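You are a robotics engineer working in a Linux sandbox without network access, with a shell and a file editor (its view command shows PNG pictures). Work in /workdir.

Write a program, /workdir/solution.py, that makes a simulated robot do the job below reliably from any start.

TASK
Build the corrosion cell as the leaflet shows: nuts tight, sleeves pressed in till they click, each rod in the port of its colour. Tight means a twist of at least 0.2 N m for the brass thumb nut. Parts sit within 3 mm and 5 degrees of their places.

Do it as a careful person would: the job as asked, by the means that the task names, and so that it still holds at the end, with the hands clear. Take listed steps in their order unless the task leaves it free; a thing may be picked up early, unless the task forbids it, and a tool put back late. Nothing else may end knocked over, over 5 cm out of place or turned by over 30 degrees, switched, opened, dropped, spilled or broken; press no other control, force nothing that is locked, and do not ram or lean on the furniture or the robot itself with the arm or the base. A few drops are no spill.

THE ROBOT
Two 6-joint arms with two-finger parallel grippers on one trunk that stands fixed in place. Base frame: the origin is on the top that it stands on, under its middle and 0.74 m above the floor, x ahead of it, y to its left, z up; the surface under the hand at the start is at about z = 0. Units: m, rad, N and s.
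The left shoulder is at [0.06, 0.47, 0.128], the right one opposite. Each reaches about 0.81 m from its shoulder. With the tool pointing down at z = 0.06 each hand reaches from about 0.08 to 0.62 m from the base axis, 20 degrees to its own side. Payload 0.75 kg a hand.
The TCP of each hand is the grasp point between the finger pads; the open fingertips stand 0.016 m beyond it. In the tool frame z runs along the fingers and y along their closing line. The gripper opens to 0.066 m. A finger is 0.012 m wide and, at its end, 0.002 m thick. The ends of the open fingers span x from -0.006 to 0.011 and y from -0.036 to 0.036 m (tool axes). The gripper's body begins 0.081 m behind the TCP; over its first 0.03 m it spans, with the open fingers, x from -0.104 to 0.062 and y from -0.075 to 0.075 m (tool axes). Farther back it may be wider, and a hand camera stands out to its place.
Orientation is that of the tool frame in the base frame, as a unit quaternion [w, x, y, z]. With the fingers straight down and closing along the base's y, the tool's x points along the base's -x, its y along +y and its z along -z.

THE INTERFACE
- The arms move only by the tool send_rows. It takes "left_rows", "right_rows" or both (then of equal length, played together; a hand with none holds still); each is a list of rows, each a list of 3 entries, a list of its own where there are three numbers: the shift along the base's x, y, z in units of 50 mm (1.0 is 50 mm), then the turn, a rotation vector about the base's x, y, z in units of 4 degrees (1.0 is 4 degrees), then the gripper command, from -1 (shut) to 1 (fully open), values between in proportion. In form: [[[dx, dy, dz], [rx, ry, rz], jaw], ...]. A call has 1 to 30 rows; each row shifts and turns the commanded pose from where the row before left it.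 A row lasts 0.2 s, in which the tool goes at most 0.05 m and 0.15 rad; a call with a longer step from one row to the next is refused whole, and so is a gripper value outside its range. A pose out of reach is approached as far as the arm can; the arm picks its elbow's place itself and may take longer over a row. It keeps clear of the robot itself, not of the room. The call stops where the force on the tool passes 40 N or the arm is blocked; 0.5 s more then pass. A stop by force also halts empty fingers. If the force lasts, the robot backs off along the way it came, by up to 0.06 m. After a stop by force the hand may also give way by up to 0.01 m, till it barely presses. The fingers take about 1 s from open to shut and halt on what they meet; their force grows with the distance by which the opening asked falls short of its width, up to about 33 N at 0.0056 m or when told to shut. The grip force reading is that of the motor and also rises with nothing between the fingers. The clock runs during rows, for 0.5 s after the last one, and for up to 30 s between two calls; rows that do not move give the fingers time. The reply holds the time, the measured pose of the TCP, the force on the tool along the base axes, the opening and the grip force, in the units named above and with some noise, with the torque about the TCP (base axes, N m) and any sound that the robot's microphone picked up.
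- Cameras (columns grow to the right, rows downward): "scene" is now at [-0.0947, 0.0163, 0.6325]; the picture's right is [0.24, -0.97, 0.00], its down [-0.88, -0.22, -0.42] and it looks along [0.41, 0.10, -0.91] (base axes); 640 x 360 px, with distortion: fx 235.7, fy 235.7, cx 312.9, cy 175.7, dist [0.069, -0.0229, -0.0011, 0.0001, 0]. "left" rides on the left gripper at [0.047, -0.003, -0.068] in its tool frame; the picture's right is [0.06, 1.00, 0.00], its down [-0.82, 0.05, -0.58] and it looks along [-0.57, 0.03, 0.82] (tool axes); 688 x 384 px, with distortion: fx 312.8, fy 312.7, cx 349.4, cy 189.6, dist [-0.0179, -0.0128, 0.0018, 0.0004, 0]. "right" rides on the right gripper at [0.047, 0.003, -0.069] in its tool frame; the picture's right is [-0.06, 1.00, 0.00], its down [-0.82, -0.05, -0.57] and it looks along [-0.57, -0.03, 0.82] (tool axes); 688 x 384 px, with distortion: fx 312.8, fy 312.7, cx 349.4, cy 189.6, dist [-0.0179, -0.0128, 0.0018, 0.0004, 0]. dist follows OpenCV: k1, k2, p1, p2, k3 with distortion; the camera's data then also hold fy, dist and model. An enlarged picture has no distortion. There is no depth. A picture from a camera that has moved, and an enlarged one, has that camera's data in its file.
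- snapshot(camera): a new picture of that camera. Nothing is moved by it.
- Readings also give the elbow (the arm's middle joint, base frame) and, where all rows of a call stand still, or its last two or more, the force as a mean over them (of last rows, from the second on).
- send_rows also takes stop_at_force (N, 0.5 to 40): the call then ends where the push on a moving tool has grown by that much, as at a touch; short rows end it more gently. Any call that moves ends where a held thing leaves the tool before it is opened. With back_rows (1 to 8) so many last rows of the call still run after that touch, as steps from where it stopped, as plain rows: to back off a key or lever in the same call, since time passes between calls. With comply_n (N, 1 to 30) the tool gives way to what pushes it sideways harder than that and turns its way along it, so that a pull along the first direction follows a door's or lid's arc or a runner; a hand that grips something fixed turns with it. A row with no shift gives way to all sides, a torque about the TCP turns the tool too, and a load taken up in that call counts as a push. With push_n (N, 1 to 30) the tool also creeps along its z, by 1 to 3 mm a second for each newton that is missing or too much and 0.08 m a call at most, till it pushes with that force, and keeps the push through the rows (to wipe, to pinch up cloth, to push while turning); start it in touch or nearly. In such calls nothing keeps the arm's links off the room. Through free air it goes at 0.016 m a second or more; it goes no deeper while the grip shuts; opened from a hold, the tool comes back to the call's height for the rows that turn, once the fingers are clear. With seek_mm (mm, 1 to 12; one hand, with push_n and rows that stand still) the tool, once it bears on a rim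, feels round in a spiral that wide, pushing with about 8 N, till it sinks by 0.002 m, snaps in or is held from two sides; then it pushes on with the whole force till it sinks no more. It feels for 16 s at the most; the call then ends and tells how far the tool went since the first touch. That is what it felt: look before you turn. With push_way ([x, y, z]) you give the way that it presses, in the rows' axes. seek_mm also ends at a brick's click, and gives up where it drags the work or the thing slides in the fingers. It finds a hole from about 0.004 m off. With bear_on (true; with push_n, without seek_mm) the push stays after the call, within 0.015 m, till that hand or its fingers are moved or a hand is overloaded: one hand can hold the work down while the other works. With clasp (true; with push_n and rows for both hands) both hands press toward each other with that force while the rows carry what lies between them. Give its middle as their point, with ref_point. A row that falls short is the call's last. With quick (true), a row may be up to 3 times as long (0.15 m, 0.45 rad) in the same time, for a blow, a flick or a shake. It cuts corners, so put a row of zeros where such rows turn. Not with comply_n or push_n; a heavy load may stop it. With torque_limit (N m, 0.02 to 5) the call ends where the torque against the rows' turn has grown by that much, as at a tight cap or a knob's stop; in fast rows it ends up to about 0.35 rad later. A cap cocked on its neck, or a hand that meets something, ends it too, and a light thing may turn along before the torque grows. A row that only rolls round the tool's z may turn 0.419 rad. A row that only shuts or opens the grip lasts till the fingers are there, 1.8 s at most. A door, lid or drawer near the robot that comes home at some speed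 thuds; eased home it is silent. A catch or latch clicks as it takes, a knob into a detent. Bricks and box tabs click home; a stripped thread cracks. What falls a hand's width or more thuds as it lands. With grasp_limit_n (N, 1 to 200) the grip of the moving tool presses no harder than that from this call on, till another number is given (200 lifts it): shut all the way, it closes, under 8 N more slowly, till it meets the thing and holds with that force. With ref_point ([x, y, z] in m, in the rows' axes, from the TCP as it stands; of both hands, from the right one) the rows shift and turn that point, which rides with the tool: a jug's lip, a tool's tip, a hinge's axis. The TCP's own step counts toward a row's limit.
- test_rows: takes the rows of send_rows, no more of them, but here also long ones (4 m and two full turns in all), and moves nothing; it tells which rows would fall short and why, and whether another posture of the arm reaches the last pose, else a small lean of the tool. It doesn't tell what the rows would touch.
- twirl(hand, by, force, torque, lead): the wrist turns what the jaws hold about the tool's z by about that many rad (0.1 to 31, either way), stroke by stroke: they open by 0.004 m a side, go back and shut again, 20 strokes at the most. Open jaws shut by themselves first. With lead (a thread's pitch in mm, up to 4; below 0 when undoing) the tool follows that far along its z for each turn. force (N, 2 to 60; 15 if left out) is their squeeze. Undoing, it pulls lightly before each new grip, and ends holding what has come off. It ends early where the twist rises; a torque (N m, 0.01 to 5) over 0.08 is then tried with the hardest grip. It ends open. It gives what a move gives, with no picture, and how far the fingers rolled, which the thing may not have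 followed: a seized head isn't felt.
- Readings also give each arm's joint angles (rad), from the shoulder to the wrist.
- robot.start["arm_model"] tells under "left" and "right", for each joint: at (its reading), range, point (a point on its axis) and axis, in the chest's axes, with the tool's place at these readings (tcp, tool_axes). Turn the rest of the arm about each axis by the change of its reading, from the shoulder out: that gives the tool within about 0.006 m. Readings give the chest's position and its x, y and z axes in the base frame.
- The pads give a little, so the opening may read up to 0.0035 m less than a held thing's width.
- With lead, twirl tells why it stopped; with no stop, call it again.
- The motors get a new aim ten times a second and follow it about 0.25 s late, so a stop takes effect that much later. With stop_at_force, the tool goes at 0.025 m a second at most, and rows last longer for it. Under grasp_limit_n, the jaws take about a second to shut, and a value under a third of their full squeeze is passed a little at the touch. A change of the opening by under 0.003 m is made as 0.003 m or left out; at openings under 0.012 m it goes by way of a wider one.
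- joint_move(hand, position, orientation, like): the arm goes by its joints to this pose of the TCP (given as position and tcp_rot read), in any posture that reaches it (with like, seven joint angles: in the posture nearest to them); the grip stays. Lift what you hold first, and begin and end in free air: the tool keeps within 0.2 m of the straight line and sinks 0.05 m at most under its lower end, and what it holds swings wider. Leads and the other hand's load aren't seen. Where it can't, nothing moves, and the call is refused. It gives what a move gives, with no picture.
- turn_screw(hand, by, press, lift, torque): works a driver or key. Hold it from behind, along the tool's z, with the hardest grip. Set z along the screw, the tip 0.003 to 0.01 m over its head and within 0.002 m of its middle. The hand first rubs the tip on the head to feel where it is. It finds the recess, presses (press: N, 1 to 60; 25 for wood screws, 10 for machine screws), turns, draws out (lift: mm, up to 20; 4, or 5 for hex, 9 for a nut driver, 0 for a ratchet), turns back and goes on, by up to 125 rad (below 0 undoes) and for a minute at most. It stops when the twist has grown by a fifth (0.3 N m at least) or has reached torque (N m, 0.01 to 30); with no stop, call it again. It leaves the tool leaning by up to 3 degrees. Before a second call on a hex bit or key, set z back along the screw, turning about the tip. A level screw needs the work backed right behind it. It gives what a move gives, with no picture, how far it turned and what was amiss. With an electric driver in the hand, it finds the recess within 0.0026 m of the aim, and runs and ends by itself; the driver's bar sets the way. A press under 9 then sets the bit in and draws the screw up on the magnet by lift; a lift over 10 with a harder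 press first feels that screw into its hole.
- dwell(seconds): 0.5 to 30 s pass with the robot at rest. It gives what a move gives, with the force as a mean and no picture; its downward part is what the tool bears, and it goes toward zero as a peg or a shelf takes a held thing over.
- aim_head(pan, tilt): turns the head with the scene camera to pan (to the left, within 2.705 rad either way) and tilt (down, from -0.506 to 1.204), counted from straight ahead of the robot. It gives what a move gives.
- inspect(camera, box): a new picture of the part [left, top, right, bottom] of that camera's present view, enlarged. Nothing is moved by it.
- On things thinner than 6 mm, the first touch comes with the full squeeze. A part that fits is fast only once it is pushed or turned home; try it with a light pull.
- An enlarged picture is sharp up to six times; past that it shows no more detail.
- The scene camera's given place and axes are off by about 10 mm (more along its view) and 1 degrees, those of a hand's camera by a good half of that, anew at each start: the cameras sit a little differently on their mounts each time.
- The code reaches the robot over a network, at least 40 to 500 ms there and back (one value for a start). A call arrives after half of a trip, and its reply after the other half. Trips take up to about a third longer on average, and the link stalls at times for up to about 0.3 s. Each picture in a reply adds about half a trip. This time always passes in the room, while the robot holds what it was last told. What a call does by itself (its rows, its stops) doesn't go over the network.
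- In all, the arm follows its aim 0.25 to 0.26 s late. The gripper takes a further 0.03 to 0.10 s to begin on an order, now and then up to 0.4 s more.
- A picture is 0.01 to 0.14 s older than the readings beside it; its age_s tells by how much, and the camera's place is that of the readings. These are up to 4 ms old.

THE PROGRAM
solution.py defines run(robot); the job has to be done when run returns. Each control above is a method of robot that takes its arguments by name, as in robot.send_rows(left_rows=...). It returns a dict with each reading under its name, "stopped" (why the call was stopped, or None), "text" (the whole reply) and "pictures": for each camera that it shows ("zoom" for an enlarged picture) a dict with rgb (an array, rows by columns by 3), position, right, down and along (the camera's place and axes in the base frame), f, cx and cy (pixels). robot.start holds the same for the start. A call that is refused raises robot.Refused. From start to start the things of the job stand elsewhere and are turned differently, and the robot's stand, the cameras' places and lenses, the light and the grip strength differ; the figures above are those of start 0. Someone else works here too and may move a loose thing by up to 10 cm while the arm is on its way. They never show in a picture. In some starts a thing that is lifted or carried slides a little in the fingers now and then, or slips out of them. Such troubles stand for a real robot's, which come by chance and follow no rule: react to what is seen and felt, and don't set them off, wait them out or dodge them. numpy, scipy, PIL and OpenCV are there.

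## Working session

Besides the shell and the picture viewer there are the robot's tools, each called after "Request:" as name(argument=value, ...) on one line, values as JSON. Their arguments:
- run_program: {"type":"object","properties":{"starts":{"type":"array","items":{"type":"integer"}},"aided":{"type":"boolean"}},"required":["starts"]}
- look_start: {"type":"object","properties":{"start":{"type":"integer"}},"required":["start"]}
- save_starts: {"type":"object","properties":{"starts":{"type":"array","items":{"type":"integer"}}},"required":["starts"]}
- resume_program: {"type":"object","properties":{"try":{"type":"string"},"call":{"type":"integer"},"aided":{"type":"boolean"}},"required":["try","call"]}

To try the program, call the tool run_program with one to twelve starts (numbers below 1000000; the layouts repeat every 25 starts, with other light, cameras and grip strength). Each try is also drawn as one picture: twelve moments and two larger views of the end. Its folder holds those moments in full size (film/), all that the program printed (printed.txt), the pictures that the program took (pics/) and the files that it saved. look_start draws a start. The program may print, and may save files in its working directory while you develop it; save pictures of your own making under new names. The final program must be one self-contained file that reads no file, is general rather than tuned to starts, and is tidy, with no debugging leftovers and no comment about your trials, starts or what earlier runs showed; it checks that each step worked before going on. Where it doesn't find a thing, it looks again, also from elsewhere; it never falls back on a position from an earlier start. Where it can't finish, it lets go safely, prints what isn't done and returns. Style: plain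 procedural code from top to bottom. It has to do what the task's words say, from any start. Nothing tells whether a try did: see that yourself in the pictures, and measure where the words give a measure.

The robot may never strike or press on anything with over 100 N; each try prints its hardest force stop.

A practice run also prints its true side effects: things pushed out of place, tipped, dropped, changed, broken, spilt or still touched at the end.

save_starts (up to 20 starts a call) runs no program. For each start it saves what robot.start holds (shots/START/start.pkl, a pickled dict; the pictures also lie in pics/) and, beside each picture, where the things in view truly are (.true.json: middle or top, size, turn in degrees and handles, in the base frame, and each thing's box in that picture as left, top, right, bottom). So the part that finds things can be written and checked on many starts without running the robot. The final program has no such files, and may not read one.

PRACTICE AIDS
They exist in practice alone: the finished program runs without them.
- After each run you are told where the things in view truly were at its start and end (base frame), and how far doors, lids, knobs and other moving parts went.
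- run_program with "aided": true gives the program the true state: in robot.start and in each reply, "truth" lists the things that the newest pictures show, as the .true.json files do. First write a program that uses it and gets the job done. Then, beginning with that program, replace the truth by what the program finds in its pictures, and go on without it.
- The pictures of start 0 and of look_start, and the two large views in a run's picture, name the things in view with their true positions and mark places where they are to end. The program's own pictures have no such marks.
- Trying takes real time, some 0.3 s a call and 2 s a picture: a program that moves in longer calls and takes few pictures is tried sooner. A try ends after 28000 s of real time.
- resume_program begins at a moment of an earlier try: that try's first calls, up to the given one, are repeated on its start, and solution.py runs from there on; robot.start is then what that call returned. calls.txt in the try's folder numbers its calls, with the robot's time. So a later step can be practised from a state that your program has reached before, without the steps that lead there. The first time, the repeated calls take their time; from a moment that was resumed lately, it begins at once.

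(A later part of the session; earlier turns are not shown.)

```bash
cd /workdir; cat src/g_handle*
```

```text
# ---------------------------------------------------------------- measuring a part

def shows_colour(view, rod, T):
    """Whether the cap of a rod at T has the colour that it should have."""
    z = HANDLING[rod["kind"]]["height"]
    pixels = project(view, apply(T, lattice(-0.003, 0.003, -0.003, 0.003, z - 0.014, z + 0.002, 0.003)))
    hue, saturation, _ = cv2.cvtColor(sample(view["rgb"], pixels[None]), cv2.COLOR_RGB2HSV)[0].T
    right = (abs((hue - COLOURS[rod["colour"]][0] + 180) % 360 - 180) < 24) & (saturation > 0.18)
    return right.sum() >= 0.3 * in_sight(view, pixels).sum()


def measure(arm, part, radius):
    """Finds a part within a radius of where it is thought to be. Returns its pose, or None."""
    kind, guess = part["kind"], part["pose"]
    view = look(arm, extent(kind, guess, radius))
    if arm["load"] is not None:
        arm["load"]["pose"] = hand_at(arm) @ arm["grip"]
    lean = 0.05 if fallen(guess) else 0.02 if "rod" in kind else 0.01 if kind == "lid" else UPRIGHT
    slot = [([(0, 0, 0, RACK_DEPTH, 0.02)], guess)] if "rod" in kind and not fallen(guess) else []
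    others = screens(arm["things"], part) + slot
    doubt = [0.003, 0.003, 0.0015, lean, lean, 0.05 if kind in KEYED else 0]
    T, share, _ = search_model(view, MODELS[kind], guess, radius, doubt, others)[0]
    if share < 0.75 and kind in KEYED:
        turned = [guess @ upright(0, 0, 0, turn * DEG) for turn in (-12, -6, 6, 12)]
        T, share, _ = search_model(view, MODELS[kind], guess, radius, doubt, others, turned, 8)[0]
    note('measure',part['name'],dbg(view,kind,(kind,T),others=others,T=T,guess=part['pose']),fmt(T),'%.2f'%share,'was',fmt(part['pose']),tru(kind,T))
    note('  above grain %.2f'%share_above_grain(view, MODELS[kind], T, others)) if kind=='jar' else 0
    is_there = share_above_grain(view, MODELS[kind], T, others) > 0.3 if kind == "jar" else share > 0.42
    if not is_there or "rod" in kind and not shows_colour(view, part, T):
        return None
    return T if "rod" in kind or fallen(guess) else upright(*T[:3, 3], yaw_of(T))


def is_taken(things, part, T):
    """Whether another small part is known to be where this one would be at T."""
    return any(length(head_of(t["kind"], t["pose"]) - head_of(part["kind"], T)) < 0.012 for t in things
               if t is not part and t["kind"] in SMALL and t["pose"] is not None)


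def see_lie(arm, part, place):
    """Looks how a small part stands or lies near a place. Returns the evidence for it and its pose, or 0 and None."""
    kind, things, span = part["kind"], arm["things"], 0.07 if "rod" in part["kind"] else 0.025
    view = look(arm, place + lattice(-span, span, -span, span, 0, 0.025, 1))
    others = screens([thing for thing in things if thing is not part], {"pose": pose(place)})
    weight, T, share = fit_any_way(view, kind, place, 0.014, others)
    note('lie',part['name'],dbg(view,'lie_'+kind,(kind,T),others=others,T=T,p=place),place*1e3,fmt(T),'tilt %.0f evidence %.0f share %.2f'%(tilt_of(T)/DEG,weight,share),tru(kind,T))
    if "rod" in kind:
        weight *= 2 if shows_colour(view, part, T) else 0
    if is_taken(things, part, T) or share < 0.45 or weight < LEAST_EVIDENCE:
        return 0.0, None
    return weight, T if fallen(T) else upright(*T[:3, 3])


def check_lie(arm, part):
    """Makes sure that a small part has not fallen, or lies just as it seemed to."""
    kind, seemed = part["kind"], part["pose"]
    _, T = see_lie(arm, part, np.r_[head_of(kind, seemed)[:2], lowest(kind, seemed)])
    if T is not None and (fallen(T) or fallen(seemed)):
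        part["pose"] = T
        if T[:3, 2] @ seemed[:3, 2] < math.cos(15 * DEG):
            raise Trouble("the %s does not lie as it seemed to" % part["name"])


def locate(arm, part, radius):
    """Measures a part anew; one that is not there counts as lost."""
    set_pose(arm["things"], part, measure(arm, part, radius))
    if part["pose"] is None:
        raise Trouble("the %s is not where it was" % part["name"])


def see_load(arm):
    """Measures how the held part sits in the fingers. Returns how far it has slid since it was last seen."""
    kind, hold = arm["load"]["kind"], arm["hold"]
    view = look(arm, extent(kind, hand_at(arm) @ arm["grip"], 0.008))
    hand, model = hand_at(arm), MODELS[kind]
    pinch = hand @ pose((0, 0, 0.008))
    part = inverse(pinch) @ hand @ arm["grip"]

    def edges_of(T, view):
        points, tangents, _ = outline(model, T @ part, view)
        return apply(part, points), tangents @ part[:3, :3].T

    def fit(slide, swing, lean, droop=0.0):
        doubt = [0.002, 0.001, 0.002, 0.4 * lean + 0.2 * abs(droop), lean, 0.03 if model["radius"] > 0.02 else 0]
        guess = pinch @ pose((0, 0, slide), rot_exp((-droop * np.sign(hold["aside"]), swing, 0)))
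        T, share, _ = fit_edges([view], edges_of, guess, doubt, 0.003, model["faint"])
        return share - 0.3 * abs(swing) - 3 * max(0, slide - 0.003), T

    fits = [fit(*start) for start in [(0, 0, 0.006), (0.003, 0, 0.006), (0, 0, 0.05), (0.003, 0, 0.05),
                                      (0, 0.04, 0.05), (0, -0.04, 0.05)]]
    if max(share for share, _ in fits) < 0.55:
        fits += [fit(0.001, 0.12 * k, 0.08) for k in (-3, -2, -1, 1, 2, 3)]
        fits += [fit(slide, 0, 0.03, droop) for slide in np.arange(0.006, overlap(hold), 0.0035)[:5]
                 for droop in ((0, 0.08, 0.16, 0.24) if hold["aside"] else (0,))]
    share, T = max(fits, key=lambda entry: entry[0])
    note('load',kind,dbg(view,'load_'+kind,(kind,T@part),T=T@part,hand=hand,grip=arm['grip'],width=arm['width'],hold=hold),'%.2f'%share,difference(pinch,T)*[1e3,1e3,1e3,57.3,57.3,57.3],fmt(T@part),tru(kind,T@part))
    if share < (0.3 if kind in SURE else 0.4):
        return 0.0
    arm["grip"] = inverse(hand) @ T @ part
    return length(difference(pinch, T)[:3])


# ---------------------------------------------------------------- choosing grips

HOVER = 0.045       # how far from a part the hand stops to look at it
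LOOSE = 0.007       # how far the fingers open to let go
PAD_MIDDLE = 0.002  # along the tool's x


def grasp_pose(T, hold, heading, pitch):
    """The pose of a hand that has this hold on a part at T."""
    R, axis = tool_axes(heading, pitch), T[:3, 2]
    if fallen(T):
        R = rot_exp(np.cross(axis, R[:, 1]) * (axis @ R[:, 1]) * (-1 if hold["lengthwise"] else 1)) @ R
    pinch = apply(T, (0, 0, hold["height"])) + hold["aside"] * R[:, 1]
    hand = pose(pinch - R @ (PAD_MIDDLE, 0, TIP[2] - hold["depth"]), R)
    tips = apply(hand, FINGER_EDGES[1])[:, 2].min()
    return raised(hand, max(0.0, lowest(hold["kind"], T) + 2 * MM - tips)) if hold["kind"] in SMALL else hand


def backed_off(T, distance):
    return shifted(T, -distance * T[:3, 2])


def pose_cost(arm, poses, opening, around, least=1.5 * MM):
    """How awkward or tight it is to move the hand between these poses; infinite if it cannot be done."""
    postures = [joints_for(arm, T) for T in poses]
    if any(q is None for q in postures) or np.ptp(postures, axis=0).max() > 1.2:
        return math.inf
    balls = hand_points(arm, opening)
    gap = min(clearance(arm["side"], q, T, balls, around) for q, T in zip(postures, poses))
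    if gap < least:
        return math.inf
    room = min(0.025, *(room_at_base(arm["side"], q) for q in postures))
    return max(map(strain, postures)) + 0.01 / min(gap - least + 0.0025, 0.03) + (0.025 - room) / (room + 0.005)


def pick_cost(arm, hold, T, around):
    return pose_cost(arm, [T, backed_off(T, HOVER), raised(T, hold["lift"])], hold["opening"], around)


def place_cost(arm, hold, T, around, least=-0.5 * MM):
    askew = abs(T[2, 1])
    if T[2, 2] > -0.35 or askew > 0.2:
        return math.inf
    return 5 * askew + pose_cost(arm, [T, raised(T, hold["rise"])], hold["width"] + LOOSE, around, least)


def repeat_cost(arm, part, heading, pitch):
    """What it costs to try a grip again that is like earlier ones on the same part."""
    alike = [p for side, h, p in part["tried"] if side == arm["side"] and abs(wrap(h - heading)) < 0.5]
    return sum(0.8 if abs(p - pitch) < 7 * DEG else 0.55 for p in alike)


def plan_grasp(arms, part, seat):
    """The best arm, and hold, heading and pitch, to take a part such that it can then be put on its seat."""
    kind, turn = part["kind"], yaw_of(seat) - yaw_of(part["pose"])
    around, liked = obstacles(arms[0]["things"], [part]), 15 * DEG if "rod" in kind else 0.0
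    best = (math.inf, None, None)
    for pitch in sorted(np.arange(-4, 10) * 5 * DEG, key=lambda pitch: abs(pitch - liked - 0.01)):
        extra = 3 * abs(pitch - liked) + 12 * max(0, pitch - 20 * DEG)
        for arm in arms if extra + 0.6 < best[0] else ():
            for hold in usual_holds(kind):
                places = [place_cost(arm, hold, grasp_pose(seat, hold, h + turn, pitch), around) for h in HEADINGS]
                for heading, place in zip(HEADINGS, places if kind in KEYED else [min(places)] * len(places)):
                    if extra + place < best[0]:
                        T = grasp_pose(part["pose"], hold, heading, pitch)
                        cost = extra + place + pick_cost(arm, hold, T, around) + repeat_cost(arm, part, heading, pitch)
                        best = (cost, arm, (hold, heading, pitch)) if cost < best[0] else best
    return best


def aslant_cost(arm, hold, T, around, least=0.0):
    return hold["cost"] + pose_cost(arm, [T, backed_off(T, HOVER)], hold["opening"], around, least)


def plan_righting(arms, part, targets, holds):
    """The best arm, and hold, heading and pitch, to take a part however it lies, and the target to bring it to."""
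    T, around = part["pose"], obstacles(arms[0]["things"], [part])
    along = abs(np.array([tool_axes(heading)[:, 1] for heading in HEADINGS]) @ T[:3, 2])
    hows = [(hold, heading, pitch) for hold in holds for pitch in np.arange(-11, 12) * 5 * DEG
            for heading in HEADINGS[along > 0.98 if hold["lengthwise"] else along < 0.09]]
    picks = [(aslant_cost(arm, how[0], grasp_pose(T, *how), around) + repeat_cost(arm, part, *how[1:]), arm, how)
             for arm in arms for how in hows]
    best, considered = (math.inf, None, None, None), set()
    for cost, arm, how in sorted(picks, key=lambda entry: entry[0]):
        grip = inverse(grasp_pose(T, *how)) @ T
        manner = (arm["side"], how[0]["height"], round(math.atan2(grip[0, 2], grip[2, 2]) / (5 * DEG)))
        for target in targets if cost + 0.3 < best[0] and manner not in considered else ():
            total = cost + min(place_cost(arm, how[0], target @ upright(0, 0, 0, turn) @ inverse(grip), around)
                               for turn in HEADINGS)
            best = (total, arm, how, target) if total < best[0] else best
        considered.add(manner)
    return best


def turned_to_suit(arm, seat):
    """The seat, turned about its axis as suits the arm best unless the held part is keyed."""
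    part, around = arm["load"], obstacles(arm["things"], [arm["load"]])
    turns = [upright(0, 0, 0, turn) for turn in np.arange(1 if part["kind"] in KEYED else 72) * 5 * DEG]
    for least in (-0.5 * MM, -4 * MM):
        costs = [place_cost(arm, arm["hold"], seat @ turn @ inverse(arm["grip"]), around, least) for turn in turns]
        if min(costs) < math.inf:
            return turns[int(np.argmin(costs))]
    raise Trouble("the %s cannot be put in its place as it is held" % part["name"])


# ---------------------------------------------------------------- taking hold

def close_in(arm, T):
    """Brings the hand from its hover onto a pose."""
    glide(arm, backed_off(T, 0.025))
    glide(arm, T, 0.008)
    settle(arm, T, 1.2 * MM, 1.2 * MM)
    note('closed in',fmt(inverse(T)@hand_at(arm)))
    if length((hand_at(arm) - T)[:3, 3]) > 0.004:
        raise Trouble("the %s hand does not get to its place" % arm["side"])


def grips(arm):
    return -0.0045 < arm["width"] - arm["hold"]["width"] < 0.003 and arm["width"] > 0.0018


def pick(arm, part, how, aslant=False):
    """Takes a part and lifts it, straight up or back along the fingers."""
    hold = how[0]
    arm["hold"], arm["opening"] = hold, hold["opening"]
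    part["tried"].append((arm["side"], *how[1:]))
    travel(arm, backed_off(grasp_pose(part["pose"], *how), HOVER))
    if part["kind"] in ("nut", "sleeve") or fallen(part["pose"]):
        check_lie(arm, part)
    locate(arm, part, 0.012)
    T = grasp_pose(part["pose"], *how)
    if aslant_cost(arm, hold, T, obstacles(arm["things"], [part]), -4 * MM) == math.inf:
        raise Trouble("there is less room round the %s than there seemed to be" % part["name"])
    close_in(arm, T)
    if not fallen(part["pose"]):
        locate(arm, part, 0.003)
    shut(arm)
    note('closed',arm['width'],arm['reply'][arm['side']+'_grip_force'])
    if not grips(arm):
        raise Trouble("the %s was missed" % part["name"])
    arm["load"], arm["grip"], part["home"] = part, inverse(hand_at(arm)) @ part["pose"], part["pose"]
    if aslant:
        glide(arm, raised(backed_off(hand_at(arm), HOVER), 0.01), 0.01)
    else:
        lift(arm, hold["lift"])
    learn_sag(arm, 1.0)
    if not grips(arm):
        raise Trouble("the %s slipped out" % part["name"])
    if see_load(arm) > 0.6 * overlap(hold):
        raise Trouble("the %s has slid far in the fingers" % part["name"])


# ---------------------------------------------------------------- putting down

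def foot_at(arm, q=None):
    """The place of the held part's foot, or of the empty hand."""
    return (hand_at(arm, q) @ (np.eye(4) if arm["load"] is None else arm["grip"]))[:3, 3]


def levers(arm, q):
    """How the held part's foot, or the empty hand, moves as each joint turns."""
    return np.array([foot_at(arm, q + 0.001 * joint) - foot_at(arm, q) for joint in np.eye(6)]) / 0.001


def dipped(arm, q, depth):
    """The posture q lowered at the shoulder alone, which moves things at its own height straight down."""
    return q + SHOULDER_JOINT * depth / length((foot_at(arm, q) - SHOULDER[arm["side"]])[:2])


def dip(arm, depth, step=0.003):
    """Lowers the hand, or with a depth below zero raises it, at the shoulder alone."""
    start = arm["aim"].copy()
    start[1] = arm["q"][1]
    path = [dipped(arm, start, d) for d in np.linspace(0, depth, 1 + math.ceil(abs(depth) / step))]
    lead = np.sign(depth) * SHOULDER_JOINT * friction(start)
    play_freely(arm, [q + lead for q in path + path[-1:]] + path[-1:])


def rub_in(arm, mouth, depth):
    """Presses lightly at the shoulder while waist and wrist circle, so that a part on the rim of its seat drops in."""
    start = arm["aim"].copy()
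    start[1] = arm["q"][1]
    end, band = dipped(arm, start, depth), friction(start)
    moves, miss = levers(arm, start)[[0, 4], :2], (foot_at(arm) - mouth[:3, 3])[:2]
    end[[0, 4]] -= np.linalg.lstsq(moves.T, miss * (1 - MM / max(length(miss), MM)), rcond=0.1)[0]
    radii = np.interp(np.arange(20), (0, 7, 13, 19), (1, 2.5, 2.5, 0)) * MM
    path = [end + (math.cos(a) * (band[0] + r / length(moves[0])), band[1], 0, 0,
                   math.sin(a) * (band[4] + r / max(length(moves[1]), 0.15)), 0)
            for a, r in zip(np.arange(20) * math.pi / 3, radii)]
    play_freely(arm, path + [end + SHOULDER_JOINT * band, end])


def come_down(arm, goal):
    """Shakes the joints to the middle of their friction just above a posture, and lowers the shoulder onto it."""
    band, above = friction(goal) + 0.0015, dipped(arm, goal, -0.004)
    play_freely(arm, [above + band * (a, -abs(a) - 0.5, a, a, a, a) for a in DITHER[2:]]
                + [goal + SHOULDER_JOINT * band] * 2 + [goal])


def line_up(arm, mouth):
    """Brings the held part to rest a little above the mouth of its seat, such that the shoulder can lower it in."""
    for attempt in range(8):
        come_down(arm, dipped(arm, need_joints(arm, mouth @ inverse(arm["grip"])), -0.005 if attempt else -0.008))
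        if attempt == 0:
            see_load(arm)
        else:
            look(arm)
        height = foot_at(arm)[2] - mouth[2, 3]
        miss = (foot_at(arm, dipped(arm, arm["q"], height)) - mouth[:3, 3])[:2]
        note('line_up',miss*1e3,'%.1f'%(height*1e3),(arm['q']-arm['aim'])*1e3)
        if length(miss) < (0.45 + 0.08 * attempt) * MM and height > 0.5 * MM:
            return
        learn_sag(arm, 0.8 if attempt == 0 else 0.4)


def sink(arm, T):
    """Lowers the hand straight toward T, against whatever it meets."""
    play_freely(arm, against_friction(arm["aim"], straight_path(arm, hand_at(arm, arm["aim"]), T, 0.005)))
    note('sink',(hand_at(arm)[:3,3]-T[:3,3])*1e3,arm['force'],arm['width'])


def enter(arm, mouth, depth):
    """Brings the held part this deep, and upright, into the mouth of its seat."""
    above = lambda: foot_at(arm)[2] - mouth[2, 3]
    leans = lambda: tilt_of(inverse(mouth) @ hand_at(arm) @ arm["grip"]) > 6 * DEG
    for _ in range(3):
        if above() < 0.002:
            lift(arm, 0.008 - above())
        glide(arm, raised(mouth, 0.012) @ inverse(arm["grip"]))
        line_up(arm, mouth)
        dip(arm, above() + depth + 0.001)
        note('dipped to %.1f of %.1f'%(above()*1e3,-depth*1e3),(foot_at(arm)-mouth[:3,3])*1e3,arm['force'])
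        for push in (0.006, 0.009):
            if -0.6 * depth < above() < 2.5 * MM and not leans():
                rub_in(arm, mouth, push)
                see_load(arm)
                note('rubbed to %.1f'%(above()*1e3),(foot_at(arm)-mouth[:3,3])*1e3,arm['force'])
        if above() < -0.55 * depth and not leans():
            return
    raise Trouble("the %s does not enter its seat" % arm["load"]["name"])


def lower(arm, seat, entry, rest):
    """Lowers the held part into a seat that it enters at one height and comes to rest in at another.

    A nut or a sleeve fits its seat closely and so shows how far the arm is off, which is allowed for from then on.
    """
    height = lambda: foot_at(arm)[2] - seat[2, 3]
    seat = shifted(seat, arm["drift"])
    enter(arm, raised(seat, entry), min(entry - rest, 0.01))
    if arm["load"]["kind"] in ("nut", "sleeve") and seat[2, 3] > 0.05:
        arm["drift"] = np.clip(arm["drift"] + 0.5 * (foot_at(arm) - seat[:3, 3]) * (1, 1, 0), -1.3 * MM, 1.3 * MM)
    for attempt in range(2):
        if attempt:
            glide(arm, raised(seat, height()) @ inverse(arm["grip"]))
            rub_in(arm, seat, 0.007)
            note('rubbed past to %.1f'%(height()*1e3))
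        for beyond in (0.002, 0.006, 0.011):
            if height() > rest + 1.2 * MM:
                sink(arm, raised(seat, rest - beyond) @ inverse(arm["grip"]))
        if height() > rest + 3.5 * MM:
            see_load(arm)
        note('lowered to %.1f'%(height()*1e3),(foot_at(arm)-seat[:3,3])*1e3,'drift',arm['drift']*1e3)
        if height() < rest + 3.5 * MM:
            return
    raise Trouble("the %s sticks above its seat" % arm["load"]["name"])


def let_go(arm):
    """Eases the push without pulling at the part, opens the fingers and rises."""
    part = arm["load"]
    part["pose"] = hand_at(arm) @ arm["grip"]
    play_freely(arm, [dipped(arm, arm["q"], 0.002)] * 2)
    set_opening(arm, arm["hold"]["width"] + LOOSE)
    arm["load"] = None
    lift(arm, 0.05)


def set_down(arm, place):
    """Puts the held part on the bench, or stands a rod in its slot of the rack."""
    part = arm["load"]
    place = place if fallen(place) else upright(*place[:3, 3], yaw_of(place))
    travel(arm, raised(place, arm["hold"]["lift"]) @ inverse(arm["grip"]))
    if "rod" in part["kind"] and not fallen(place):
        lower(arm, place, RACK_DEPTH, 0.0)
    else:
        see_load(arm)
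        T = raised(place, 0.008) @ inverse(arm["grip"])
        glide(arm, T)
        settle(arm, T, 2 * MM, 3 * MM)
        dip(arm, foot_at(arm)[2] - place[2, 3] + 0.004)
        note('set down',(foot_at(arm)-place[:3,3])*1e3,arm['force'])
    let_go(arm)
    part["pose"] = place


def set_down_here(arm):
    """Lowers the held part onto whatever is under it, and lets go."""
    T = hand_at(arm, arm["aim"])
    play(arm, straight_path(arm, T, raised(T, -foot_at(arm)[2] - 0.003), 0.005), stop_at_force=6)
    let_go(arm)


def back_off(arm):
    """Frees a hand after trouble: it puts back what it still holds, and rises."""
    part = arm["load"]
    if part is not None and not grips(arm):
        part["pose"] = arm["load"] = None
    if arm["load"] is not None:
        lift(arm, arm["hold"]["rise"] if foot_at(arm)[2] < 0.13 else 0.02)
        see_load(arm)
        set_down(arm, part["home"])
    elif not arm["parked"]:
        set_opening(arm, min(FULL_OPENING, max(arm["opening"], arm["width"] + LOOSE)))
        lift(arm, 0.05)
```

```bash
cd /workdir; cat src/h_survey* src/z_main*
```

```text
# ---------------------------------------------------------------- looking round

# Heading and pitch of the views from which an arm is calibrated.
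CALIBRATION_VIEWS = [(0, 0), (1.7, 0.1), (0, 0.4), (-1.7, -0.15), (-2.6, -0.3)]


def nearest_arm(job, point):
    return min(job["arms"], key=lambda arm: reach_of(arm, pose(point)))


def scene_view(job):
    """The whole bench as the scene camera sees it, with the arms out of the way."""
    robot = job["robot"]
    for arm in job["arms"]:
        park(arm)
    picture = robot.snapshot(camera="scene")["pictures"]["scene"]
    whole = make_view(picture, given_pose(picture) @ job["eye"])
    xs, ys = np.linspace(*BENCH[:2], 4), np.linspace(*BENCH[2:], 4)
    boxes = [zoom_box(whole, [(x, y, 0) for x in xs[i:i + 2] for y in ys[j:j + 2]], 107) for i, j in np.ndindex(3, 3)]
    view = mosaic([robot.inspect(camera="scene", box=box)["pictures"]["zoom"] for box in boxes], whole["camera"],
                  job["tint"])
    note('scene view',dbg(view,'scene'))
    return view


def lookouts(job):
    """From where to search the bench by hand (arm, point, heading, pitch): under the lid and behind the rack first."""
    rack, stand = the(job["things"], "rack")["pose"], the(job["things"], "stand")["pose"]
    points = [] if rack is None else [apply(rack, (0.09, y, 0)) for y in (0.06, -0.12)]
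    points += [] if stand is None else [stand[:3, 3] * (1, 1, 0) + d for d in ((0.11, 0, 0), (0.05, -0.12, 0))]
    points += [np.array([x, y, 0]) for y in (-0.45, -0.18, 0.15, 0.42) for x in (0.18, 0.36, 0.54)]
    sides = () if stand is None or loose(job["things"], "lid") else (-1.1, 1.1)
    return ([(arm, stand[:3, 3], heading, 0.3) for arm in job["arms"] for heading in sides]
            + [(nearest_arm(job, point), point, 0.0, 0.0) for point in points])


def search_from(job, lost, arm, point, heading, pitch):
    """Looks at a point of the bench with a hand's camera, and more closely at all that may be a lost small part.

    Returns the leads to small parts: the evidence, the name and the pose.
    """
    things, leads = job["things"], []
    try:
        place = viewpoint(arm, point, 0.28, heading, pitch, 0.04)
    except Trouble:
        return leads
    arm["opening"] = FULL_OPENING
    travel(arm, place)
    view = look(arm)
    note('search view',point*1e3,dbg(view,'search'))
    take_stock(things, view, whole=False)
    for part in lost:
        if "rod" in part["kind"] and part["pose"] is not None:
            part["pose"] = measure(arm, part, 0.012)
    for name, part in {part["name"]: part for part in lost if part["kind"] in SMALL and part["pose"] is None}.items():
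        near = [p for p in stray_places(view, part, things) if length(p - view["camera"][:3, 3]) < 0.4]
        leads += [(weight, name, T) for weight, T in (see_lie(arm, part, p) for p in near) if T is not None]
    return leads


def follow_leads(things, lost, leads, least):
    """Gives lost parts the poses of the best leads that have at least this much evidence."""
    for weight, name, T in sorted(leads, key=lambda lead: -lead[0]):
        part = next((part for part in lost if part["name"] == name and part["pose"] is None), None)
        if part is not None and weight >= least and not is_taken(things, part, T):
            part["pose"] = T


def find(job, wanted):
    """Looks for those of the wanted things that are lost: with the scene camera, then from place to place by hand."""
    things, hints, leads = job["things"], [], []
    wanted = [thing for thing in wanted if thing["seat"] is None or thing is cell_mark(things)]
    still_lost = lambda: [thing for thing in wanted if thing["pose"] is None]
    lost = still_lost()
    if not lost:
        return
    view = scene_view(job)
    take_stock(things, view)
    for part in lost:
        if part["kind"] in SMALL and part["pose"] is not None:
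            hints.append(head_of(part["kind"], part["pose"]))
            part["pose"] = None
    for part in lost:
        for place in stray_places(view, part, things)[:6] if part["kind"] in SMALL else ():
            hints += [place] if all(length(place - hint) > 0.05 for hint in hints) else []
    note('searching',[t['name'] for t in lost],np.array(hints).reshape(-1,3)[:,:2].round(2).tolist())
    for lookout in [(nearest_arm(job, hint), hint, 0.0, 0.0) for hint in hints] + lookouts(job):
        if still_lost():
            leads += search_from(job, still_lost(), *lookout)
            follow_leads(things, lost, leads, CLEAR_EVIDENCE)
    follow_leads(things, lost, leads, 0)
    if still_lost():
        raise Trouble("not to be found: " + ", ".join(thing["name"] for thing in still_lost()))


def sight(arm, part, heading, pitch):
    """Looks at a large part from one more side, and calibrates the arm by all that it has seen."""
    kind, model = part["kind"], MODELS[part["kind"]]
    middle = apply(part["pose"], (0, 0, 0.6 * model["middle"]))
    travel(arm, viewpoint(arm, middle, 0.24 if kind == "lid" else 0.29, heading, pitch, 0.025))
    if not arm["sightings"] and not calibrate_fingers(arm):
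        raise Trouble("the %s camera does not see its fingers" % arm["side"])
    T, share, _ = fit_part(look(arm), kind, part["pose"], 0.09, 0.04)
    if share > 0.4:
        view = look(arm, extent(kind, T, 0.008))
        T, share, covariance = fit_model([view], model, T, [0.01, 0.01, 0.008, 0.05, 0.05, 0.08], 0.003)
        note('sight',arm['side'],dbg(view,'cal_'+kind,(kind,T),T=T),fmt(T),'%.2f'%share,'was',fmt(part['pose']),tru(kind,T))
    if share < 0.6:
        set_pose(arm["things"], part, None)
        raise Trouble("the %s is not where it was" % kind)
    set_pose(arm["things"], part, add_sighting(arm, view, T, covariance, kind))


def calibrate(job, arm):
    """Calibrates an arm on the stand, and on the lid if it is the nearer. The second arm takes the first's frame."""
    things = job["things"]
    stand, lid = the(things, "stand"), the(things, "lid")
    find(job, [thing for thing in things if thing["kind"] not in ("nut", "sleeve")])
    marks = [stand, lid] if nearest_arm(job, lid["pose"][:3, 3]) is arm else [stand]
    marks.sort(key=lambda part: reach_of(arm, part["pose"]) + 0.1 * (part is lid))
    known = stand["pose"] if arm["other"]["sightings"] else None
    arm["sightings"] = []
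    for part, views in zip(marks, (CALIBRATION_VIEWS, CALIBRATION_VIEWS[:2])):
        for heading, pitch in views:
            sight(arm, part, heading, pitch)
    if known is not None:
        arm["base"] = known @ inverse(stand["pose"]) @ arm["base"]
    places = calibrate_arm(arm)
    misses = [length((camera_at(arm, s["q"]) @ s["seen"] - places[s["mark"]])[:3, 3]) for s in arm["sightings"]]
    note('calibrated',arm['side'],np.array(misses)*1e3,'given',np.mean([s['shift'] for s in arm['sightings']],0)*1e3,'offsets',arm['offsets']*1e3,'base',fmt(arm['base']))
    if max(misses) > 0.003 or apart(arm["base"], np.eye(4)) > 0.07:
        for other in job["arms"]:
            other["sightings"], other["base"] = [], np.eye(4)
        raise Trouble("the %s arm's views do not agree" % arm["side"])
    for kind, T in places.items():
        set_pose(things, the(things, kind), T)


def range_scene_camera(job):
    """Finds how far the scene camera is off along its view, by the size of the large round parts, and takes stock."""
    job["eye"] = np.eye(4)
    view = scene_view(job)

    def score(eye):
        moved, total = dict(view, camera=view["camera"] @ eye), 0.0
        for kind in ("stand", "gasket", "lid"):
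            plain = dict(MODELS[kind], rims=MODELS[kind]["rims"][:2], flanks=[])
            fits = [search_model(moved, plain, upright(*place), 0.02, [0.004] * 3 + [0.025, 0.025, 0])[0]
                    for place in spots(moved, kind, 2, 0.0)]
            total += max([share - abs(T[2, 3]) / 0.05 for T, share, _ in fits], default=0.0)
        return total

    job["eye"] = max((pose((0, 0, 0.015 * k)) for k in sorted(range(-4, 5), key=abs)), key=score)
    note('range',job['eye'][2,3])
    take_stock(job["things"], dict(view, camera=view["camera"] @ job["eye"]))


def calibrate_scene_camera(job):
    """Sets the scene camera right by the stand and the lid, and finds everything else again."""
    things, view = job["things"], scene_view(job)
    points, pixels = [], []
    for kind in KEYED:
        T, share, _ = fit_part(view, kind, the(things, kind)["pose"], 0.09, 0.04)
        if share < 0.6:
            set_pose(things, the(things, kind), None)
            raise Trouble("the %s is not where it was" % kind)
        edge = outline(MODELS[kind], T, view)[0][::20]
        points.append(apply(the(things, kind)["pose"], edge))
        pixels.append(project(view, apply(T, edge)))

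    def misfit(x):
        error = project(dict(view, camera=nudged(view["camera"], x)), np.vstack(points)) - np.vstack(pixels)
        return np.r_[x / 0.015, error.ravel() / 1.5]

    x = robust_fit(misfit, robust_fit(misfit, np.zeros(6), 6), 6)
    note('eye',x*1e3,'misfit %.2f'%(1.5*abs(misfit(x)[6:]).max()))
    if abs(misfit(x)[6:]).max() > 3:
        the(things, "lid")["pose"] = None
        raise Trouble("the scene camera and the hands' cameras do not agree")
    job["eye"] = nudged(job["eye"], x)
    for thing in things:
        thing["doubt"], thing["pose"] = 0.0, thing["pose"] if thing["kind"] in KEYED else None
    take_stock(things, dict(view, camera=nudged(view["camera"], x)))
    note('stock',*['\n   %s %s %s'%(t['name'],t['pose'] is not None and fmt(t['pose']),t['pose'] is not None and tru(t['kind'],t['pose'])) for t in things])


def calibrate_all(job):
    """Calibrates both arms and the scene camera."""
    for arm in job["arms"]:
        arm["sightings"], arm["base"] = [], np.eye(4)
    range_scene_camera(job)
    for arm in job["arms"]:
        calibrate(job, arm)
    calibrate_scene_camera(job)
# ---------------------------------------------------------------- the job

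def persist(job, step, *arguments, tries=5):
    """Carries out a step; after trouble it frees the hands and begins the step again."""
    for attempt in range(tries):
        try:
            for arm in job["arms"] if attempt else ():
                back_off(arm)
            note('STEP',step.__name__,[a for a in arguments if isinstance(a,str)],checkpoint(job))
            return step(job, *arguments)
        except (Trouble, job["robot"].Refused) as trouble:
            note('TROUBLE',trouble,trouble_picture(job))
            print("Trouble:", trouble)
    raise Trouble("a step failed %d times" % tries)


def install_all(job, name, places):
    """Puts the parts of a name on their seats, given in mm in the stand's frame."""
    seats = [pose(np.array(place) * MM) for place in places]
    for done in range(len(seats) - sum(t["name"] == name and t["seat"] is None for t in job["things"]), len(seats)):
        persist(job, install_next, name, seats[done:], tries=10)


def press_sleeves(job):
    """Presses on the sleeves, on those in doubt first, till there has been a click for every one."""
    sleeves, arm = [thing for thing in job["things"] if thing["kind"] == "sleeve"], job["arms"][0]
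    for also_fast in (False, False, True):
        for sleeve in sleeves:
            if clicks(arm) < len(sleeves) and (also_fast or not sleeve["fast"]):
                persist(job, press_home, sleeve, tries=3)
    for sleeve in sleeves:
        sleeve["fast"] = sleeve["fast"] or clicks(arm) >= len(sleeves)


def build_cell(job):
    """The leaflet's steps, in their order."""
    things = job["things"]
    of_kind = lambda kind: [thing for thing in things if thing["kind"] == kind]
    install_all(job, "jar", [(0, 0, JAR_SEAT)])
    install_all(job, "gasket", [(*the(things, "jar")["seat"][:2, 3] / MM, GASKET_SEAT)])
    install_all(job, "lid", [(0, 0, LID_SEAT)])

    install_all(job, "nut", [(x, y, NUT_SEAT) for x, y in STUDS])
    if len(loose(things, "sleeve")) == len(PORTS):
        for step in (run_down, snug_down, tighten):
            for nut in of_kind("nut"):
                persist(job, step, nut)

    install_all(job, "sleeve", [(x, y, LID_SEAT + z - SPIGOT) for _, (x, y, z) in PORTS[::-1]])
    press_sleeves(job)

    for colour in dict(PORTS):
        install_all(job, colour + " rod", [(x, y, ROD_SEAT) for c, (x, y, _) in PORTS if c == colour])
    press_sleeves(job)


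def new_job(robot):
    things, sounds = new_things(), []
    right, left = (new_arm(robot, side, things, sounds) for side in ("right", "left"))
    right["other"], left["other"] = left, right
    return {"robot": robot, "things": things, "arms": [right, left], "eye": np.eye(4),
            "tint": tint_of(robot.start["pictures"]["scene"])}


def clear_the_view(job):
    """Lifts the hands well over the bench, of which nothing is known yet, and turns the head toward it."""
    for arm in job["arms"]:
        if hand_at(arm)[2, 3] < 0.3:
            play_freely(arm, [arm["aim"] - SHOULDER_JOINT * a for a in (0.1, 0.2, 0.3)])
        park(arm)
    job["robot"].aim_head(pan=0.0, tilt=1.0)


def clear_the_hands(job):
    """Puts back what a hand still holds, and lifts the hands away."""
    for arm in job["arms"]:
        if arm["load"] is not None:
            back_off(arm)
        park(arm)


def free_the_hands(job):
    """The last resort for a hand that cannot put its load back."""
    for arm in job["arms"]:
        if arm["load"] is not None:
            set_down_here(arm)
        park(arm)


def run(robot):
    job = new_job(robot)
    try:
        persist(job, clear_the_view)
        persist(job, calibrate_all)
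        build_cell(job)
    except Trouble as trouble:
        print("Stopped:", trouble)
    for step, tries in ((clear_the_hands, 3), (free_the_hands, 1)):
        try:
            persist(job, step, tries=tries)
            break
        except Trouble as trouble:
            print("Stopped:", trouble)
    else:
        print("The hands are not clear.")
    parts = [thing for thing in job["things"] if thing["kind"] in HANDLING]
    undone = [part["name"] + (" not in place" if part["seat"] is None else " not fast")
              for part in parts if part["seat"] is None or not part["fast"]]
    print("Not done: " + ", ".join(undone) if undone else "The cell is built.")
```

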